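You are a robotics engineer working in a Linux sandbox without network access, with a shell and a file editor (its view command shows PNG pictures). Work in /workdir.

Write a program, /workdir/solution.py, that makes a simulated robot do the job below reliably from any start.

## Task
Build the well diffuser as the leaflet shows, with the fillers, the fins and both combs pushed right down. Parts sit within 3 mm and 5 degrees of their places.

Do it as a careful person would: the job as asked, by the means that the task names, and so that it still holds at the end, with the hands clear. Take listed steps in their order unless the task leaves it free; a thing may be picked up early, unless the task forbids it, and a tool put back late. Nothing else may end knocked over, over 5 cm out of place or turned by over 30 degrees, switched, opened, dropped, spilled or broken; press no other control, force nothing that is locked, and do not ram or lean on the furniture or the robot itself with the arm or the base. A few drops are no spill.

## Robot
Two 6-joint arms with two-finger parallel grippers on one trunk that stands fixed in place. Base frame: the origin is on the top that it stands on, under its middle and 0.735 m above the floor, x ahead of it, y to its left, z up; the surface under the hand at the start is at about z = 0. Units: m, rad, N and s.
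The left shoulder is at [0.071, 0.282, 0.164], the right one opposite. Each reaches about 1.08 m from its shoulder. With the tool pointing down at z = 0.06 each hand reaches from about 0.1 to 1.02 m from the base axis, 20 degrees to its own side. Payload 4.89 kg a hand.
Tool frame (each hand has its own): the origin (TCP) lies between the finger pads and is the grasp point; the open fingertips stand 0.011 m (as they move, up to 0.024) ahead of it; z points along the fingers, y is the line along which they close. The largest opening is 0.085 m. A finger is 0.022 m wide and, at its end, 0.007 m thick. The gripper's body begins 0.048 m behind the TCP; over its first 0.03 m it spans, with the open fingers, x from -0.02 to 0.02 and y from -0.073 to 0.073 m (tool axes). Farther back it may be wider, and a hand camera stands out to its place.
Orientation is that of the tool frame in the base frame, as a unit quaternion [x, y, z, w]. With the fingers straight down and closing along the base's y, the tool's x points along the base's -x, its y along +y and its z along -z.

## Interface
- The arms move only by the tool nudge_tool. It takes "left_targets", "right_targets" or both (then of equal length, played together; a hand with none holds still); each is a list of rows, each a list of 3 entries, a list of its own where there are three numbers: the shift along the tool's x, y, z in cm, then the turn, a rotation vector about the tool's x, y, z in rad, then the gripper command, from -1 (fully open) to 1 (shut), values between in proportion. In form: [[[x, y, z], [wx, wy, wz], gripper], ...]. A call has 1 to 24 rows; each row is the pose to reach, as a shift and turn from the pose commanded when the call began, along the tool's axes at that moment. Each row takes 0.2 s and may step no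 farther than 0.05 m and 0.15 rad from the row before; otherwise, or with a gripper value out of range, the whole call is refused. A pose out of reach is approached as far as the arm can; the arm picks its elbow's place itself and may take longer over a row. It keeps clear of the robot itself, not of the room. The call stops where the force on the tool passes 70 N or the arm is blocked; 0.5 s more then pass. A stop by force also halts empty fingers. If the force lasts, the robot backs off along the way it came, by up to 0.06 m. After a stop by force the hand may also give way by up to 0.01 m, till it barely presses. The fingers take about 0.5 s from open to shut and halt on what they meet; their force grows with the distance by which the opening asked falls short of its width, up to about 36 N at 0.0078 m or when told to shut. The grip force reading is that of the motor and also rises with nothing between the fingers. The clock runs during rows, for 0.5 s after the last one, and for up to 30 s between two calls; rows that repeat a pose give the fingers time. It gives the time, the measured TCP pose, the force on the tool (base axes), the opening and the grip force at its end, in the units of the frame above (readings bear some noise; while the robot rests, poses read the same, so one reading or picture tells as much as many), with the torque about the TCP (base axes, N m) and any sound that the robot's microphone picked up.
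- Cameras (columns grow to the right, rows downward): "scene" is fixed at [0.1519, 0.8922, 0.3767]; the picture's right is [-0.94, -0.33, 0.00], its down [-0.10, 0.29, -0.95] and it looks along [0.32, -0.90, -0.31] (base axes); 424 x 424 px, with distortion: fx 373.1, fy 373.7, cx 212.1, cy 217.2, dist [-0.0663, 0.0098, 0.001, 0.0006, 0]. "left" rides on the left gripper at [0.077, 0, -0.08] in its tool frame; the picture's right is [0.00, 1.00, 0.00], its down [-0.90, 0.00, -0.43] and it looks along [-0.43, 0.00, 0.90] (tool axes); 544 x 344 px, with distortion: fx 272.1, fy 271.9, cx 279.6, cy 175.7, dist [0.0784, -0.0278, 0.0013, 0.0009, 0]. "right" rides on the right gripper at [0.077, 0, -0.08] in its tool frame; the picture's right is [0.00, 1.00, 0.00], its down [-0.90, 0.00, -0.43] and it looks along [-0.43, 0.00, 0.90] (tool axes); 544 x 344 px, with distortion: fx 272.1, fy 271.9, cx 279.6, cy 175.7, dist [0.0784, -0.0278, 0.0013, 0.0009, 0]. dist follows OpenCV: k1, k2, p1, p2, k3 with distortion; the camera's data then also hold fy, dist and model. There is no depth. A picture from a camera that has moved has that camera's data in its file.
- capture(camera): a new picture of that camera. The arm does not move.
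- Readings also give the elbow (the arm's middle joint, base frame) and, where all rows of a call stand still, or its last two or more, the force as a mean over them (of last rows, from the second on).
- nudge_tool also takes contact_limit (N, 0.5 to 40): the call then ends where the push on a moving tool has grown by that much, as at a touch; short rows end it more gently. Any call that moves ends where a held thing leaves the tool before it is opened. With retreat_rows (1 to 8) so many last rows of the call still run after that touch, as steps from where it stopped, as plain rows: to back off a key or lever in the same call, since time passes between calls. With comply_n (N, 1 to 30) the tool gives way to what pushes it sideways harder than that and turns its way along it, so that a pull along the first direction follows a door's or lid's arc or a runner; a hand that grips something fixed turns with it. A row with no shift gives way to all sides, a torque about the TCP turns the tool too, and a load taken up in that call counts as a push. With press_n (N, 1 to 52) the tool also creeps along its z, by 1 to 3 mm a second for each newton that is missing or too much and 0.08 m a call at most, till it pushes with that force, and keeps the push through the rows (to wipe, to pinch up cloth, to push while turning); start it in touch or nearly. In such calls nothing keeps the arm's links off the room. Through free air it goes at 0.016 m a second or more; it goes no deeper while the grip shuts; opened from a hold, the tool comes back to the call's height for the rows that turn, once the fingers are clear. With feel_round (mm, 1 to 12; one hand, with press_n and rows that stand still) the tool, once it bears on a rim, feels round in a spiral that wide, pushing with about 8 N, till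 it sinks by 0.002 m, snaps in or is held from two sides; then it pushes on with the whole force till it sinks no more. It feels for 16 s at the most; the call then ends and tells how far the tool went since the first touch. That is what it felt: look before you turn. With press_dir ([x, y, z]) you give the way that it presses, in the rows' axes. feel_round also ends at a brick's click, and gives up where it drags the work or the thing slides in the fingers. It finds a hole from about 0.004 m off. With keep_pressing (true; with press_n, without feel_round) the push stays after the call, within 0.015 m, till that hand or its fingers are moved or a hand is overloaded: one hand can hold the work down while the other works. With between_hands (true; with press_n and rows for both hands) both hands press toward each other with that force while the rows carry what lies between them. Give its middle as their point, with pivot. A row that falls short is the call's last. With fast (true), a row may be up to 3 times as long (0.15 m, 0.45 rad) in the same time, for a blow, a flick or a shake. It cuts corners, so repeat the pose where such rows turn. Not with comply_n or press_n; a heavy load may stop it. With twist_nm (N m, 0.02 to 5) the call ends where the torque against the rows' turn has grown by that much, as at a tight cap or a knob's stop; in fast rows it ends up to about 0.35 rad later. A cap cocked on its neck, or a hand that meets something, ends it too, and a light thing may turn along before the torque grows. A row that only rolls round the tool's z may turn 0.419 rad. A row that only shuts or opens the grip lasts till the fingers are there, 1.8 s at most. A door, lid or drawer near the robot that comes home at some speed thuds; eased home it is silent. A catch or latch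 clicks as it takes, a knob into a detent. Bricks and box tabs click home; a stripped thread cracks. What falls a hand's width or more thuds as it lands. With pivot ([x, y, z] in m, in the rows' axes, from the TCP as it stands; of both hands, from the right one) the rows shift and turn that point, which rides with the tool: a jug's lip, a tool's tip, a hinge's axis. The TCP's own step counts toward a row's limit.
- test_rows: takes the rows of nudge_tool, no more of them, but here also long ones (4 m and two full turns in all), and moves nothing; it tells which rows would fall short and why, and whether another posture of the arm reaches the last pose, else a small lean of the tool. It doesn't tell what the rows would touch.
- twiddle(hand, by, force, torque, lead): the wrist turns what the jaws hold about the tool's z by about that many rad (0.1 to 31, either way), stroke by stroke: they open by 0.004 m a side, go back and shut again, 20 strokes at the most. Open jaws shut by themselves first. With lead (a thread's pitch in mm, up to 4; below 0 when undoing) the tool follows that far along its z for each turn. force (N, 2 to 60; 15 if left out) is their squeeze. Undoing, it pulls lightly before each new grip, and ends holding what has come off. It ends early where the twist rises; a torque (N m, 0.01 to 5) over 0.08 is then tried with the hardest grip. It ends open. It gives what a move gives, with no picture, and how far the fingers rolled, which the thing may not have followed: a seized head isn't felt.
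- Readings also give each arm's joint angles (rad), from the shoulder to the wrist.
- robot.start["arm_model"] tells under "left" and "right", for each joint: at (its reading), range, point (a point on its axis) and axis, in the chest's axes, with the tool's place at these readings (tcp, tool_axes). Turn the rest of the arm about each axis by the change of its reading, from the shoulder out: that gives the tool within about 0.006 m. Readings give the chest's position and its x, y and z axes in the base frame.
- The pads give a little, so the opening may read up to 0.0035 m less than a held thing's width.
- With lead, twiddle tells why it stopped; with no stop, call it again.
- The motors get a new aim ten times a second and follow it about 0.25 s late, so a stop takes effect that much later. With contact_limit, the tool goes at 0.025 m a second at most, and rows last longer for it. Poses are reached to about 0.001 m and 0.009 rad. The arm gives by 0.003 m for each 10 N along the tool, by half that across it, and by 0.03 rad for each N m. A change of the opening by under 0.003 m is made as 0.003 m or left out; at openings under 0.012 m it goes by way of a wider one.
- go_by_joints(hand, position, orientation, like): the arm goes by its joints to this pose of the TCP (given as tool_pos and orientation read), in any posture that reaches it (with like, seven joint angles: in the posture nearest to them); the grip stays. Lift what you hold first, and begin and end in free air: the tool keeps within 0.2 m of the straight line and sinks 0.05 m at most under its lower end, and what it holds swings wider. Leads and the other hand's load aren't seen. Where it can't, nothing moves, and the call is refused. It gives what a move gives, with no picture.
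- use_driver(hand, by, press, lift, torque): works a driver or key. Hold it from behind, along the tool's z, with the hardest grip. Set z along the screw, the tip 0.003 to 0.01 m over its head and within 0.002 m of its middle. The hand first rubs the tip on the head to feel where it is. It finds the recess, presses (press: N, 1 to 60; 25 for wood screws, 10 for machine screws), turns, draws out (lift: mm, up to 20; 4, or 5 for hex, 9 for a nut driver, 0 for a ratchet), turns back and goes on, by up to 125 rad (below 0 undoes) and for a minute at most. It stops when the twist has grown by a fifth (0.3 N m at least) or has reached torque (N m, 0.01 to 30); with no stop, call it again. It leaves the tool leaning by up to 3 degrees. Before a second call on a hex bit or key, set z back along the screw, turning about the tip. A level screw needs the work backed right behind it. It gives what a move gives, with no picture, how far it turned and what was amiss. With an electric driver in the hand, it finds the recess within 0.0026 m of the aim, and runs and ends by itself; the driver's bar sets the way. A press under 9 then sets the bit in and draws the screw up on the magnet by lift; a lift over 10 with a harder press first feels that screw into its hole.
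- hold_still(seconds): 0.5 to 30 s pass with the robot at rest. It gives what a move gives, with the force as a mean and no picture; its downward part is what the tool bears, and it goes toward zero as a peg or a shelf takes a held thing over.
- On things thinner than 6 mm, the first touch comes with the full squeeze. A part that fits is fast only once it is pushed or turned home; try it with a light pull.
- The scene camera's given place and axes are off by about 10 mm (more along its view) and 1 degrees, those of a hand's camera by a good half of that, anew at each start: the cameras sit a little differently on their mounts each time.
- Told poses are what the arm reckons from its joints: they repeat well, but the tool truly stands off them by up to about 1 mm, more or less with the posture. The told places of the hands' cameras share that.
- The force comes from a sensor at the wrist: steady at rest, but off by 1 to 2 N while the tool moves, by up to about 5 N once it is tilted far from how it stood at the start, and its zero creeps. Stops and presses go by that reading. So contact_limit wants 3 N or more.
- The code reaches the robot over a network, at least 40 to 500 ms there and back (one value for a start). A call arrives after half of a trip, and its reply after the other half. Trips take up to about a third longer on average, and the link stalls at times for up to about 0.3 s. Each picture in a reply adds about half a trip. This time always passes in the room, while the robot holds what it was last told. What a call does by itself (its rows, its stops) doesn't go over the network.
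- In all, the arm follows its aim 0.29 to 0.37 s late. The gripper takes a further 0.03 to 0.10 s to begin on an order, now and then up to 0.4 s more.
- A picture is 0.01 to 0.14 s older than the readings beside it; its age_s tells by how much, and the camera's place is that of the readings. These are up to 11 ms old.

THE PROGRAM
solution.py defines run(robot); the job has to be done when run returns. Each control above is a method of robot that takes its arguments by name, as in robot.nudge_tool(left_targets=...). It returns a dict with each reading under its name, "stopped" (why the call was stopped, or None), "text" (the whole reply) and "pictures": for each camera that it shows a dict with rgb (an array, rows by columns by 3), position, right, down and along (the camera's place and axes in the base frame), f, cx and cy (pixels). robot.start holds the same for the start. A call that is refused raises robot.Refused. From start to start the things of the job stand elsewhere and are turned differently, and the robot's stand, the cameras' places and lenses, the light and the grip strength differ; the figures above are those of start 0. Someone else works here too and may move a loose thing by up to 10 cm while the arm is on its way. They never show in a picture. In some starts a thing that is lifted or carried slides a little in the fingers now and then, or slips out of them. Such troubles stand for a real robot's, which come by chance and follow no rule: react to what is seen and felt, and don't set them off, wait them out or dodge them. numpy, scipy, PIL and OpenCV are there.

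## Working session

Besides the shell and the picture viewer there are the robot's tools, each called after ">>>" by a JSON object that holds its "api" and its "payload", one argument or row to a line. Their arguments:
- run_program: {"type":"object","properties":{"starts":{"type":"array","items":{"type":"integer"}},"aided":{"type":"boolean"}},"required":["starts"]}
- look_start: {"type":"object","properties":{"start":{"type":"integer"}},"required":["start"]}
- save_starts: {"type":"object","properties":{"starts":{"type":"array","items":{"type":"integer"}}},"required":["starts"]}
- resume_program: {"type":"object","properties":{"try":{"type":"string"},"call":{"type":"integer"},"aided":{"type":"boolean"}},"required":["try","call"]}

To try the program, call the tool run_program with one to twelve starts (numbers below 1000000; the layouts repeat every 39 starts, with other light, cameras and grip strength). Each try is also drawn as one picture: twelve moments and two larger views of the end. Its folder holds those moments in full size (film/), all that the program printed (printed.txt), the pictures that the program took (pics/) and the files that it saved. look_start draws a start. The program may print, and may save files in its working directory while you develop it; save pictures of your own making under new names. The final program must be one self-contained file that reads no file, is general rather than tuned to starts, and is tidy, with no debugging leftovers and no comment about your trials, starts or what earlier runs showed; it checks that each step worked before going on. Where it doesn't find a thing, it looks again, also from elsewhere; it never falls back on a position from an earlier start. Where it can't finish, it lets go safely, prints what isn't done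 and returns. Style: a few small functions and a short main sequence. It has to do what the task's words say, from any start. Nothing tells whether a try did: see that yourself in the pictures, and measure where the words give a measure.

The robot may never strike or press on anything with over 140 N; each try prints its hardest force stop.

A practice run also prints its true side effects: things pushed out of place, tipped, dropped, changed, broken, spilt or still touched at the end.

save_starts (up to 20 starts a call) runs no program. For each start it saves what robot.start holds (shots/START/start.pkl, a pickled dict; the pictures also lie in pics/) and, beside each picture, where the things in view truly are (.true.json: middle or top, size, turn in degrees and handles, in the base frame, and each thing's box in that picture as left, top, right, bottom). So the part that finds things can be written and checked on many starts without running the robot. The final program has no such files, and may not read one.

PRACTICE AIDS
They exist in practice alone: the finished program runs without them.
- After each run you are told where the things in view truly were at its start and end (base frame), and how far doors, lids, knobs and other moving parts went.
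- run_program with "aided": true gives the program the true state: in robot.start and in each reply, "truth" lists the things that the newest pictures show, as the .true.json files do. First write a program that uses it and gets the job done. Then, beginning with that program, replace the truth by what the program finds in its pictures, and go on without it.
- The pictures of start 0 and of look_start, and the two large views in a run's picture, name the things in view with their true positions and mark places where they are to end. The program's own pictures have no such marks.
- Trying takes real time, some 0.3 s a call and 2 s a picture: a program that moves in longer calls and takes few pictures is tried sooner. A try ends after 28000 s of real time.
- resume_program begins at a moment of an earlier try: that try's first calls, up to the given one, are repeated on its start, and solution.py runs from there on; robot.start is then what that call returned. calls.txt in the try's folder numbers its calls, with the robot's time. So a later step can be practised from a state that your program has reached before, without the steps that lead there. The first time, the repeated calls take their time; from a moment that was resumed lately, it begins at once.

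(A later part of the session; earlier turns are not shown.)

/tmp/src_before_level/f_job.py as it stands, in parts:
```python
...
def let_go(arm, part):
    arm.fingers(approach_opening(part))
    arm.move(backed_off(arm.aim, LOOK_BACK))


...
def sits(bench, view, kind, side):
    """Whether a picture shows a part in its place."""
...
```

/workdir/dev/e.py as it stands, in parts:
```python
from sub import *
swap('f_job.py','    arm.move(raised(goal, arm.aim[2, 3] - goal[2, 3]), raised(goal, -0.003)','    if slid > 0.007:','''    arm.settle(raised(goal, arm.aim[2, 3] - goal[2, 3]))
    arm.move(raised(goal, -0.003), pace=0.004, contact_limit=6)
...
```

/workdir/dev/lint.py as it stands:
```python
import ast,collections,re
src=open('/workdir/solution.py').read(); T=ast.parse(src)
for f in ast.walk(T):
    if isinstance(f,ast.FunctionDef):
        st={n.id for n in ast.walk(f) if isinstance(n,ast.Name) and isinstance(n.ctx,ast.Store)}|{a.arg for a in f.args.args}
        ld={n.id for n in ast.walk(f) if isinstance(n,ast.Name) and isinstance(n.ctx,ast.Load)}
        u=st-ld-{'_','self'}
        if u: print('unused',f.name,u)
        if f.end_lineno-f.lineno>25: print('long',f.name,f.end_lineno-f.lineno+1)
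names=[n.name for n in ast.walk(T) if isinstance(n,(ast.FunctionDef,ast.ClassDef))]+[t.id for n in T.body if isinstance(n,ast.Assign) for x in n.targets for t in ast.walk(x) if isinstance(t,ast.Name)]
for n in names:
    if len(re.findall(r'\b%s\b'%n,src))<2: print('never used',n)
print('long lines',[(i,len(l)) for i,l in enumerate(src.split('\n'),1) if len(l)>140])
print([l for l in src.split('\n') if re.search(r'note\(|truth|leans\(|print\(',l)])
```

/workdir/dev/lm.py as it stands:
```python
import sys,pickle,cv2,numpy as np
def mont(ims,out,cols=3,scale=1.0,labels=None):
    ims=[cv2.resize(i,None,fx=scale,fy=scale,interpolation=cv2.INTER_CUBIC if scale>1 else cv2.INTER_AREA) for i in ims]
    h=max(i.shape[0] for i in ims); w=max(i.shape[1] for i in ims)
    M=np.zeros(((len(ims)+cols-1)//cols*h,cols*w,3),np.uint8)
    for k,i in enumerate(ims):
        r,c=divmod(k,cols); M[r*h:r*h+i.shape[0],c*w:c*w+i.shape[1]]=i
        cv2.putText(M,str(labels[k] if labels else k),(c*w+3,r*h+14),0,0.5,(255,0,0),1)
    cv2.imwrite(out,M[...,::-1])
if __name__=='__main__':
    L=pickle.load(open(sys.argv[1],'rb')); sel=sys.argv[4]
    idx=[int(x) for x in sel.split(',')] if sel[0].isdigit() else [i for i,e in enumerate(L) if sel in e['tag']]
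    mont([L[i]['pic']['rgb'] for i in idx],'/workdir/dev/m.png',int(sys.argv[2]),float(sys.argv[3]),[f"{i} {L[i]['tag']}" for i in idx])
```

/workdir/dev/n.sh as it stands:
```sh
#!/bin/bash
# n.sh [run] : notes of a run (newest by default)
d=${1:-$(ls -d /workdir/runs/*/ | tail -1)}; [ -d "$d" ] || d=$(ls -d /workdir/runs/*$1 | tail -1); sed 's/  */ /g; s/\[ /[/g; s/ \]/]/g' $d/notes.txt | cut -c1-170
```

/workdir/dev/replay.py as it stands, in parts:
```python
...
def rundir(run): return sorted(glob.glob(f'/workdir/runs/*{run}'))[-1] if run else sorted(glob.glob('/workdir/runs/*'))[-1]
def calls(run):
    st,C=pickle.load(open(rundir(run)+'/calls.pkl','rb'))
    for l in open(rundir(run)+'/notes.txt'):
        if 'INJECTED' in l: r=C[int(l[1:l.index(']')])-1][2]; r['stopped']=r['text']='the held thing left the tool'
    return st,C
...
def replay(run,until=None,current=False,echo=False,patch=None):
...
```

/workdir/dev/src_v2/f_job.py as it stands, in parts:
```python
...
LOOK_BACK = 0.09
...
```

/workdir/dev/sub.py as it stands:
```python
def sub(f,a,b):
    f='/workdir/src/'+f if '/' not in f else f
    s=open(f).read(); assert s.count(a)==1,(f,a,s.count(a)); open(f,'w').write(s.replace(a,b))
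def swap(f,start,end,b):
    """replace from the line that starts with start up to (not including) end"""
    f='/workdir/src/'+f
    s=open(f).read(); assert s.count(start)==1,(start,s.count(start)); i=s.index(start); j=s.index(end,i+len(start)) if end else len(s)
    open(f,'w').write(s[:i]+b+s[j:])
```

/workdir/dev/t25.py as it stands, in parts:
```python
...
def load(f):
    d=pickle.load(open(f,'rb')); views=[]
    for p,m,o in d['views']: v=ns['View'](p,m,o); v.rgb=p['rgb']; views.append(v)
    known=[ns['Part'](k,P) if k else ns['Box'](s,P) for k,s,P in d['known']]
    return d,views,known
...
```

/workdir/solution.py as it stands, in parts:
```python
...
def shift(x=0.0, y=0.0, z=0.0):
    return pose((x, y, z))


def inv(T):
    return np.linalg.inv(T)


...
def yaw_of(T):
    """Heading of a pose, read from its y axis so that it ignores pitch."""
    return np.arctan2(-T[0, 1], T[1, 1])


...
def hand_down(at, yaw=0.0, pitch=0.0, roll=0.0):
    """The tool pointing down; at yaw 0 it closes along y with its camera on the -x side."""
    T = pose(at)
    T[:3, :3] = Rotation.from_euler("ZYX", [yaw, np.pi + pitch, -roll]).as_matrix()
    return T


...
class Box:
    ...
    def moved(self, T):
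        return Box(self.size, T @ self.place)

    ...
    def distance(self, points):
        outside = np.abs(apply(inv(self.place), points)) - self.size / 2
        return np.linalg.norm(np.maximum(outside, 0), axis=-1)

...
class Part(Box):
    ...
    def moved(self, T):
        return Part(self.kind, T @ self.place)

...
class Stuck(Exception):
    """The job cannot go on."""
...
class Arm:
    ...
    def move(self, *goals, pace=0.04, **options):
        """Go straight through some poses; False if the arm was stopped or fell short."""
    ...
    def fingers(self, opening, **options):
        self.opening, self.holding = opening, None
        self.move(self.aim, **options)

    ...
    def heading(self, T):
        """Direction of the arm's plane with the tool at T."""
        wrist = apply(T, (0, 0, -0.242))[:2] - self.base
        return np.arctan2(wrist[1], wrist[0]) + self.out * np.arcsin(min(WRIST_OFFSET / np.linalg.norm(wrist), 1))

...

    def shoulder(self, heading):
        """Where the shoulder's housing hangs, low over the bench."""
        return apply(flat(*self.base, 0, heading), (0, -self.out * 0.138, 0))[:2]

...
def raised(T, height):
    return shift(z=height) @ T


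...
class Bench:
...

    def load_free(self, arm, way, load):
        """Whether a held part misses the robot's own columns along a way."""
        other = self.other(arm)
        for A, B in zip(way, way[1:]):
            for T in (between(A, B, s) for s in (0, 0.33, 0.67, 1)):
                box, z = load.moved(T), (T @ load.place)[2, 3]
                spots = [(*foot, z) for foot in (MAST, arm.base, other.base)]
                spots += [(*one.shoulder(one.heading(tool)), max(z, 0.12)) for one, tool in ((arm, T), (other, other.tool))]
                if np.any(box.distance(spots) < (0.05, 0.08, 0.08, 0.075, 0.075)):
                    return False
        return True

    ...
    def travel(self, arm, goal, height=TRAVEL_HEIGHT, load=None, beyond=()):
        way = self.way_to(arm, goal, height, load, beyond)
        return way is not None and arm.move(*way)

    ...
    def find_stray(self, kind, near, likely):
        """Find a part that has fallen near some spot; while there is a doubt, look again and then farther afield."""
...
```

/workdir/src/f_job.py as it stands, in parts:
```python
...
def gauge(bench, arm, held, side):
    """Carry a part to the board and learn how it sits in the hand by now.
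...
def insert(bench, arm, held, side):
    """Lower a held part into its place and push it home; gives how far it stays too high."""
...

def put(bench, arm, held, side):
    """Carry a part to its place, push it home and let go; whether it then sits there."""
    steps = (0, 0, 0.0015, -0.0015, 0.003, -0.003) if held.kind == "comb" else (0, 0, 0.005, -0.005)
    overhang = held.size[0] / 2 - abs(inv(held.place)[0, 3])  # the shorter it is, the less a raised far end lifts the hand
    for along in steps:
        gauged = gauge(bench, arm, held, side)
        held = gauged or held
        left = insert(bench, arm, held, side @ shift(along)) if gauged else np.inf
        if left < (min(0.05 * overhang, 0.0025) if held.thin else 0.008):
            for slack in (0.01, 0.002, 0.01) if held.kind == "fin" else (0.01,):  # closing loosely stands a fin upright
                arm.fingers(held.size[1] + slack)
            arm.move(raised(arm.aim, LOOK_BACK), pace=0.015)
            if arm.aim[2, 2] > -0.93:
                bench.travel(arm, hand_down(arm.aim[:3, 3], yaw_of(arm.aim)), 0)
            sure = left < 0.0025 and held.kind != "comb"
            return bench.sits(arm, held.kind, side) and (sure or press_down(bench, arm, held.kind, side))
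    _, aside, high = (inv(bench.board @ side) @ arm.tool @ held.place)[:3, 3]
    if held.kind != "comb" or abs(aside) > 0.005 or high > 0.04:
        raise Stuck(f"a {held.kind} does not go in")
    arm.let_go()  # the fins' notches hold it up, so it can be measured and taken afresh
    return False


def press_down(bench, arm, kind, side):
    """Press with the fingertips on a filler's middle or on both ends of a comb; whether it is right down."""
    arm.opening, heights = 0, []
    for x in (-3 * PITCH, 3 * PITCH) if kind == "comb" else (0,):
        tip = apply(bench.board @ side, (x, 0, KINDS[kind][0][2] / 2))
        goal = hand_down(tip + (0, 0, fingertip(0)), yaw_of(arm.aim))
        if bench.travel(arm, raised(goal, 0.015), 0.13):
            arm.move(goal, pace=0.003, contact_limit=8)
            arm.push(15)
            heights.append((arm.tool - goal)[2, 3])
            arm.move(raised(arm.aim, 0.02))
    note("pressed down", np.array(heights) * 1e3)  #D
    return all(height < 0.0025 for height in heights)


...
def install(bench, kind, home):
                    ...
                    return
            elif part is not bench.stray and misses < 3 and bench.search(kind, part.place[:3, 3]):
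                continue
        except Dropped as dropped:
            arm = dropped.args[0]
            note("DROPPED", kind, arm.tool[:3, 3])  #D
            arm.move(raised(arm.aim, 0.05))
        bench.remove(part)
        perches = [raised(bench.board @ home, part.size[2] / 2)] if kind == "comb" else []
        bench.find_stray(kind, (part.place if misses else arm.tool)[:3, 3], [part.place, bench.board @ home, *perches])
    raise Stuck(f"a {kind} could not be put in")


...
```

```bash
cd /workdir/dev; for s in 335 339 342; do echo "--- $s"; ./n.sh 093_start$s | tail -12 | cut -c1-150; done; python3 - <<'EOF'
import pickle,numpy as np
for s,a,b in ((335,748,760),(339,738,748),(342,712,722)):
    st,C=pickle.load(open(f'/workdir/runs/093_start{s}/calls.pkl','rb'))
    print(s)
    for i in range(a,b):
        n,kw,r=C[i]
        if n!='nudge_tool': print(i+1,n); continue
        side='left' if 'left_targets' in kw else 'right'
        print(i+1,len(kw[side+'_targets']),{k:v for k,v in kw.items() if 'targets' not in k and k!='press_dir'},r[side+'_tool_pos'],r[side+'_ft_force'],r[side+'_torque'],r[side+'_grip_width'],r['stopped'])
EOF
```

```text
--- 335
[734] pushed False off [-0. -0.1 20.5] [0.5 -0.4 0.7]
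[736] board 0.909 outline 2 [0.019 0.193] -0.813
[742] push 12 -> [0.9 1.1 0.2] [0. 0.1 0.]
[742] rested [-0.388 -0.623 -0.139] [0.2 -4.3 2.7] [0.9 1.1 0.2]
[743] end 0.4
[745] board 0.89 outline 3 [0.138 -0.122] 0.358
[749] swayed [-0.3 -0.7 -31.8] [-0.4 1.6 3.7] 0.0149
[750] swayed [0.1 -0.7 -31.8] [0.9 1.6 9.3] 0.163
[750] fed False left 31.8
[752] board 0.914 outline 0 [-0.087 -0.07] -0.525
[757] push 1 -> [0.4 1.3 0.2] [0.1 0.1 -1.]
[757] rested [0. -0.1 3.5] [0.2 -2.1 2.5] [0.4 1.3 0.2]
--- 339
[724] fed False left 31.5
[726] board 0.812 outline 1 [-0.155 -0.628] 0.355
[731] push 12 -> [-0.4 -0.9 1.1] [-0.4 1. 0.]
[731] rested [1.2 -0.7 -0.1] [0.2 0.7 2.] [-0.4 -0.9 1.1]
[732] end 2.9
[734] board 0.82 outline 2 [0.126 0.478] -0.246
[738] swayed [0. 0. -32.] [0.1 0.9 3.6] -0.0896
[739] swayed [-0.5 0.1 -32.] [-0.7 0.4 8.7] -0.157
[739] fed False left 32.0
[741] board 0.867 outline 3 [-0.186 -0.121] -0.0514
[745] push 1.9 -> [-1.4 -3.7 2.] [0. 0. 0.]
[745] rested [-0.4 0.2 5.7] [4.4 1.4 3.6] [-1.4 -3.7 2.]
--- 342
[702] rested [0.741 0.788 -0.02] [-2.8 1.5 -5.4] [-0.7 -0.4 5.8]
[703] end -0.1
[705] board 0.866 outline 3 [0.046 -0.265] 0.62
[708] swayed [0.8 -0.4 -29.1] [-1.4 -0.9 1.1] 0.0103
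[709] swayed [0.7 -0.3 -28.4] [-0.3 -4. 2.1] 0.0103
[710] swayed [1. -0.5 -25.5] [-1.2 -1.5 0.6] 0.0701
[711] lowered True off [0.4 -1.1 20.7] [-0.4 -0.8 0.2]
[713] push 10.6 -> [0. -0.8 0.4] [0. -0.2 0.]
[713] pushed False off [0.4 -1. 20.7] [0. -0.8 0.4]
[715] board 0.66 outline 6 [1.8 -0.2] -1.78
[719] push 1.3 -> [-3. -2.5 2.4] [-0.2 0. -0.7]
[719] rested [0. 0.5 2.8] [-1.4 -6.3 -3.6] [-3. -2.5 2.4]
335
749 9 {} [0.1909, 0.1628, 0.1173] [-0.3, 1.4, 2.9] [-0.05, 0.06, 0.07] 0.0061 None
750 8 {} [0.1906, 0.1627, 0.1173] [1.0, 1.4, 8.5] [-0.02, 0.22, 0.04] 0.0061 None
751 9 {} [0.1879, 0.183, 0.1785] [0.0, 0.1, -1.2] [-0.03, 0.02, -0.01] 0.0061 None
752 capture
753 1 {} [0.1879, 0.183, 0.1785] [0.3, 0.1, -1.4] [-0.03, 0.08, -0.01] 0.0061 None
754 1 {} [0.189, 0.1828, 0.1786] [0.4, -0.2, -1.1] [0.02, 0.09, -0.01] 0.0061 None
755 24 {'contact_limit': 6} [0.1887, 0.1826, 0.1029] [0.3, 0.2, -1.2] [-0.03, 0.08, -0.04] 0.0061 stopped in row 22 (left hand): the force on the tool changed by as much as was asked; the commanded pose now lies on the row's line, as far along as the tool got
756 6 {'press_n': 12} [0.1884, 0.1829, 0.0899] [-0.5, 2.6, 1.0] [0.06, 0.06, 0.02] 0.0061 None
757 1 {} [0.1885, 0.183, 0.0889] [0.4, 1.3, 0.2] [0.06, 0.16, 0.0] 0.0061 None
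758 18 {'contact_limit': 5} [0.1884, 0.183, 0.0854] [0.1, 0.7, 1.5] [-0.02, 0.13, -0.05] 0.0061 stopped in row 3 (left hand): the force on the tool changed by as much as was asked; the commanded pose now lies on the row's line, as far along as the tool got
759 1 {} [0.1889, 0.1832, 0.0855] [-0.8, 2.6, 1.1] [0.0, 0.13, -0.01] 0.0156 None
760 7 {} [0.1886, 0.1829, 0.1756] [0.3, 0.7, -0.8] [-0.09, 0.07, -0.05] 0.016 None
339
739 8 {} [0.1387, 0.0355, 0.1167] [-1.3, -0.5, 8.9] [0.06, -0.22, 0.02] 0.0059 None
740 9 {} [0.1365, 0.0163, 0.1781] [-0.6, -0.5, 0.0] [0.1, -0.08, 0.01] 0.0059 None
741 capture
742 1 {} [0.1366, 0.0164, 0.1782] [-0.5, -0.5, -0.1] [0.1, -0.06, 0.02] 0.0059 None
743 24 {'contact_limit': 6} [0.1369, 0.0152, 0.1004] [-0.8, -0.9, -0.1] [0.13, -0.1, 0.01] 0.0059 stopped in row 23 (left hand): the force on the tool changed by as much as was asked; the commanded pose now lies on the row's line, as far along as the tool got
744 6 {'press_n': 12} [0.137, 0.0156, 0.0904] [-1.4, -3.8, 1.9] [0.09, -0.09, 0.0] 0.0059 None
745 1 {} [0.137, 0.0156, 0.0904] [-1.4, -3.7, 2.0] [0.07, -0.09, -0.01] 0.0059 None
746 18 {'contact_limit': 5} [0.1367, 0.0153, 0.0848] [-1.0, -0.2, 2.9] [0.17, 0.07, 0.0] 0.0059 stopped in row 3 (left hand): the force on the tool changed by as much as was asked; the commanded pose now lies on the row's line, as far along as the tool got
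747 1 {} [0.1365, 0.0155, 0.0851] [-1.5, -4.0, 2.2] [0.09, -0.13, 0.0] 0.0157 None
748 7 {} [0.137, 0.0165, 0.1749] [-1.0, -1.0, 0.2] [0.16, -0.18, 0.02] 0.0161 None
342
713 1 {} [0.1586, 0.0579, 0.1064] [0.0, -0.8, 0.4] [-0.05, 0.04, 0.01] 0.006 None
714 11 {} [0.1382, 0.0564, 0.1797] [0.0, 0.2, -0.9] [-0.03, 0.01, 0.01] 0.006 None
715 capture
716 1 {} [0.1393, 0.0574, 0.1796] [0.1, 0.1, -0.6] [-0.02, 0.02, 0.0] 0.006 None
717 24 {'contact_limit': 6} [0.1388, 0.0586, 0.102] [-2.2, 0.4, -0.4] [-0.01, 0.05, 0.02] 0.006 stopped in row 23 (right hand): the force on the tool changed by as much as was asked; the commanded pose now lies on the row's line, as far along as the tool got
718 6 {'press_n': 12} [0.1384, 0.058, 0.0892] [-2.6, -0.6, 1.3] [-0.02, 0.08, 0.05] 0.006 None
719 1 {} [0.1382, 0.058, 0.0885] [-3.0, -2.5, 2.4] [-0.09, 0.06, 0.02] 0.006 None
720 18 {'contact_limit': 5} [0.138, 0.0575, 0.0856] [-0.5, 0.3, 0.7] [-0.08, 0.0, 0.04] 0.006 stopped in row 3 (right hand): the force on the tool changed by as much as was asked; the commanded pose now lies on the row's line, as far along as the tool got
721 1 {} [0.1378, 0.0578, 0.0859] [-3.4, -2.6, 2.0] [-0.08, 0.04, 0.0] 0.0156 None
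722 6 {} [0.1387, 0.0583, 0.1759] [0.0, 0.3, -0.7] [-0.02, 0.01, 0.0] 0.016 None
```

```bash
cd /workdir/dev; cat > e_tmp.py <<'EOF'
from sub import *
f='f_job.py'
swap(f,'def put(','def press_down(','''def in_notches(bench, arm, held, side):
    """Whether the part in the hand is a comb that the fins' notches would hold up."""
    _, aside, high = (inv(bench.board @ side) @ arm.tool @ held.place)[:3, 3]
    return held.kind == "comb" and abs(aside) < 0.005 and high < 0.04


def put(bench, arm, held, side):
    """Carry a part to its place, push it home and let go; whether it then sits there."""
    steps = (0, 0, 0.0015, -0.0015, 0.003, -0.003) if held.kind == "comb" else (0, 0, 0.005, -0.005)
    gripped_at = inv(held.place)[0, 3]
    overhang = held.size[0] / 2 - abs(gripped_at)  # the shorter it is, the less a raised far end lifts the hand
    for along in steps:
        gauged = gauge(bench, arm, held, side)
        held = gauged or held
        left = insert(bench, arm, held, side @ shift(along)) if gauged else np.inf
        if left < (min(0.05 * overhang, 0.0025) if held.thin else 0.008):
            for slack in (0.01, 0.002, 0.01) if held.kind == "fin" else (0.01,):  # closing loosely stands a fin upright
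                arm.fingers(held.size[1] + slack)
            arm.move(raised(arm.aim, LOOK_BACK), pace=0.015)
            if arm.aim[2, 2] > -0.93:
                bench.travel(arm, hand_down(arm.aim[:3, 3], yaw_of(arm.aim)), 0)
            sure = left < 0.0025 and held.kind != "comb"
            return bench.sits(arm, held.kind, side) and (sure or press_down(bench, arm, held.kind, side))
        slid = abs(inv(held.place)[0, 3] - gripped_at) + abs(along) > 0.0045 or 0.008 < left < np.inf
        if (slid or along == steps[-1]) and in_notches(bench, arm, held, side):  # it is then measured and taken afresh
            arm.let_go()
            return False
    raise Stuck(f"a {held.kind} does not go in")


''')
sub(f,'''perches = [raised(bench.board @ home, part.size[2] / 2)] if kind == "comb" else []
        bench.find_stray(kind, (part.place if misses else arm.tool)[:3, 3], [part.place, bench.board @ home, *perches])''',
'''on_board = [raised(bench.board @ home, high) for high in ((0, 0.02, 0.032) if kind == "comb" else (0,))]
        bench.find_stray(kind, (part.place if misses else arm.tool)[:3, 3], [part.place, *on_board])''')
EOF
python3 e_tmp.py; rm e_tmp.py; cd ..; dev/build.sh final; python3 dev/lint.py | tail -6; cp solution.py dev/final_v4.py; diff dev/final_v3.py dev/final_v4.py; cat dev/replay.py
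```

```text
1720 solution.py
long match_edges 30
long locate_stray 32
long gauge 28
long install 35
long lines []
['        print(f"Not finished: {why}. Still to go in: {left or \'nothing\'}")']
724a725
> LOOK_BACK = 0.09
846a848,851
>     def let_go(self):
>         self.fingers(self.width + 0.01)
>         self.move(raised(self.aim, LOOK_BACK), pace=0.015)
> 
1259d1263
< LOOK_BACK = 0.09
1596a1601,1606
> def in_notches(bench, arm, held, side):
>     """Whether the part in the hand is a comb that the fins' notches would hold up."""
>     _, aside, high = (inv(bench.board @ side) @ arm.tool @ held.place)[:3, 3]
>     return held.kind == "comb" and abs(aside) < 0.005 and high < 0.04
> 
> 
1600c1610,1611
<     overhang = held.size[0] / 2 - abs(inv(held.place)[0, 3])  # the shorter it is, the less a raised far end lifts the hand
---
>     gripped_at = inv(held.place)[0, 3]
>     overhang = held.size[0] / 2 - abs(gripped_at)  # the shorter it is, the less a raised far end lifts the hand
1612a1624,1627
>         slid = abs(inv(held.place)[0, 3] - gripped_at) + abs(along) > 0.0045 or 0.008 < left < np.inf
>         if (slid or along == steps[-1]) and in_notches(bench, arm, held, side):  # it is then measured and taken afresh
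>             arm.let_go()
>             return False
1676c1691,1692
<         bench.find_stray(kind, (part.place if misses else arm.tool)[:3, 3], [part.place, bench.board @ home])
---
>         on_board = [raised(bench.board @ home, high) for high in ((0, 0.02, 0.032) if kind == "comb" else (0,))]
>         bench.find_stray(kind, (part.place if misses else arm.tool)[:3, 3], [part.place, *on_board])
1685,1686c1701
<             arm.fingers(arm.width + 0.01)
<             arm.move(raised(arm.aim, LOOK_BACK), pace=0.015)
---
>             arm.let_go()
"""replay(run, source=None): feed a run's recorded replies to the program; returns its namespace and bench"""
import pickle,glob,numpy as np,sys,os
from lm import mont
np.set_printoptions(precision=2,suppress=True,linewidth=200)
class End(BaseException): pass
def rundir(run): return sorted(glob.glob(f'/workdir/runs/*{run}'))[-1] if run else sorted(glob.glob('/workdir/runs/*'))[-1]
def calls(run):
    st,C=pickle.load(open(rundir(run)+'/calls.pkl','rb'))
    for l in open(rundir(run)+'/notes.txt'):
        if 'INJECTED' in l: r=C[int(l[1:l.index(']')])-1][2]; r['stopped']=r['text']='the held thing left the tool'
    return st,C
def source(): return ''.join(open(f).read() for f in sorted(glob.glob('/workdir/src/[a-z]_*.py')))
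def replay(run,until=None,current=False,echo=False,patch=None):
    st,C=calls(run); ns={}
    src=source() if current else open(rundir(run)+'/solution.py').read().split('import pickle as _pk')[0].split('# practice only: let go of parts')[0]
    exec(compile(src,'sol','exec'),ns)
    class R:
        start=st; i=0
        class Refused(Exception): pass
        def __getattr__(s,name):
            def call(**kw):
                if R.i>=(until or len(C)): raise End()
                n,k,r=C[R.i]; R.i+=1
                if n!=name: print('diverged at',R.i,n,name); raise End()
                if isinstance(r,tuple): raise R.Refused(r[1])
                return r
            return call
    ns['note']=(lambda *a:print(f'[{R.i}]',*a)) if echo else (lambda *a:None)
    ns['R']=R; ns['leans']=ns['true_stray']=ns['truth']=lambda *a:None; ns['_CALLS']=[(0,0,{'text':''})]
    V=ns['View'].__init__
    def init(s,p,*a): V(s,p,*a); s.rgb=p['rgb']; s.call=R.i; ns['views'][R.i]=s
    ns['views']={}; ns['View'].__init__=init
    B=ns['Bench'].__init__
    def binit(s,*a): B(s,*a); ns['bench']=s
    ns['Bench'].__init__=binit
    if patch: patch(ns)
    try: ns['run'](R())
    except End as e:
        tb=sys.exc_info()[2]; ns['frames']={}
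        while tb: ns['frames'][tb.tb_frame.f_code.co_name]=dict(tb.tb_frame.f_locals); tb=tb.tb_next
    return ns
def tests(run,a,b):
    for i,(n,kw,r) in enumerate(calls(run)[1],1):
        if a<=i<=b:
            s=list(kw)[0][:1]
            if n=='test_rows': print(i,s,len(list(kw.values())[0]),r['text'][27:170] if isinstance(r,dict) else r)
            elif n=='nudge_tool': print(i,s,'move',r[list(kw)[0][:-8]+'_tool_pos'],r['stopped'] or '')
def pics(run,idx,cols=3,scale=1):
    C=calls(run)[1]; P=[(i,list(C[i-1][2]['pictures'].values())[0]['rgb']) for i in idx if C[i-1][0]=='capture']
    mont([p for _,p in P],'/workdir/dev/m.png',cols,scale,[i for i,_ in P])
```

```bash
cd /workdir/dev; cat > t30.py <<'EOF'
from replay import *
import replay as rp, pickle
rp.calls=lambda run: pickle.load(open(rundir(run)+'/calls.pkl','rb'))
def patch(ns):
    ns['_CALLS']=[(0,0,{'text':''})]
    lf=ns['Bench'].load_free; sf=ns['Bench'].shoulder_free
    def load_free(s,arm,way,load):
        r=lf(s,arm,way,load)
        if ns['R'].i>=586:
            other=s.other(arm); rows=[]
            for A,B in zip(way,way[1:]):
                for T in (ns['between'](A,B,u) for u in (0,.33,.67,1)):
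                    box,z=load.moved(T),(T@load.place)[2,3]
                    spots=[(*f,z) for f in (ns['MAST'],arm.base,other.base)]+[(*o.shoulder(o.heading(t)),max(z,.12)) for o,t in ((arm,T),(other,other.tool))]
                    rows.append(box.distance(spots)-(0.05,0.08,0.08,0.075,0.075))
            rows=np.array(rows)*1e3
            print(ns['R'].i,'load_free',r,'first',rows[0],'min',rows.min(0),rows.argmin(0),len(rows),flush=True)
        return r
    def shoulder_free(s,*a):
        r=sf(s,*a)
        if ns['R'].i>=586: print(ns['R'].i,'shoulder',r,flush=True)
        return r
    ns['Bench'].load_free=load_free; ns['Bench'].shoulder_free=shoulder_free
replay('093_start340',until=604,patch=patch)
EOF
(nice python3 t30.py > /tmp/t30.txt 2>&1 &); cmp ../solution.py final_v4.py && echo same
```

```text
same
```

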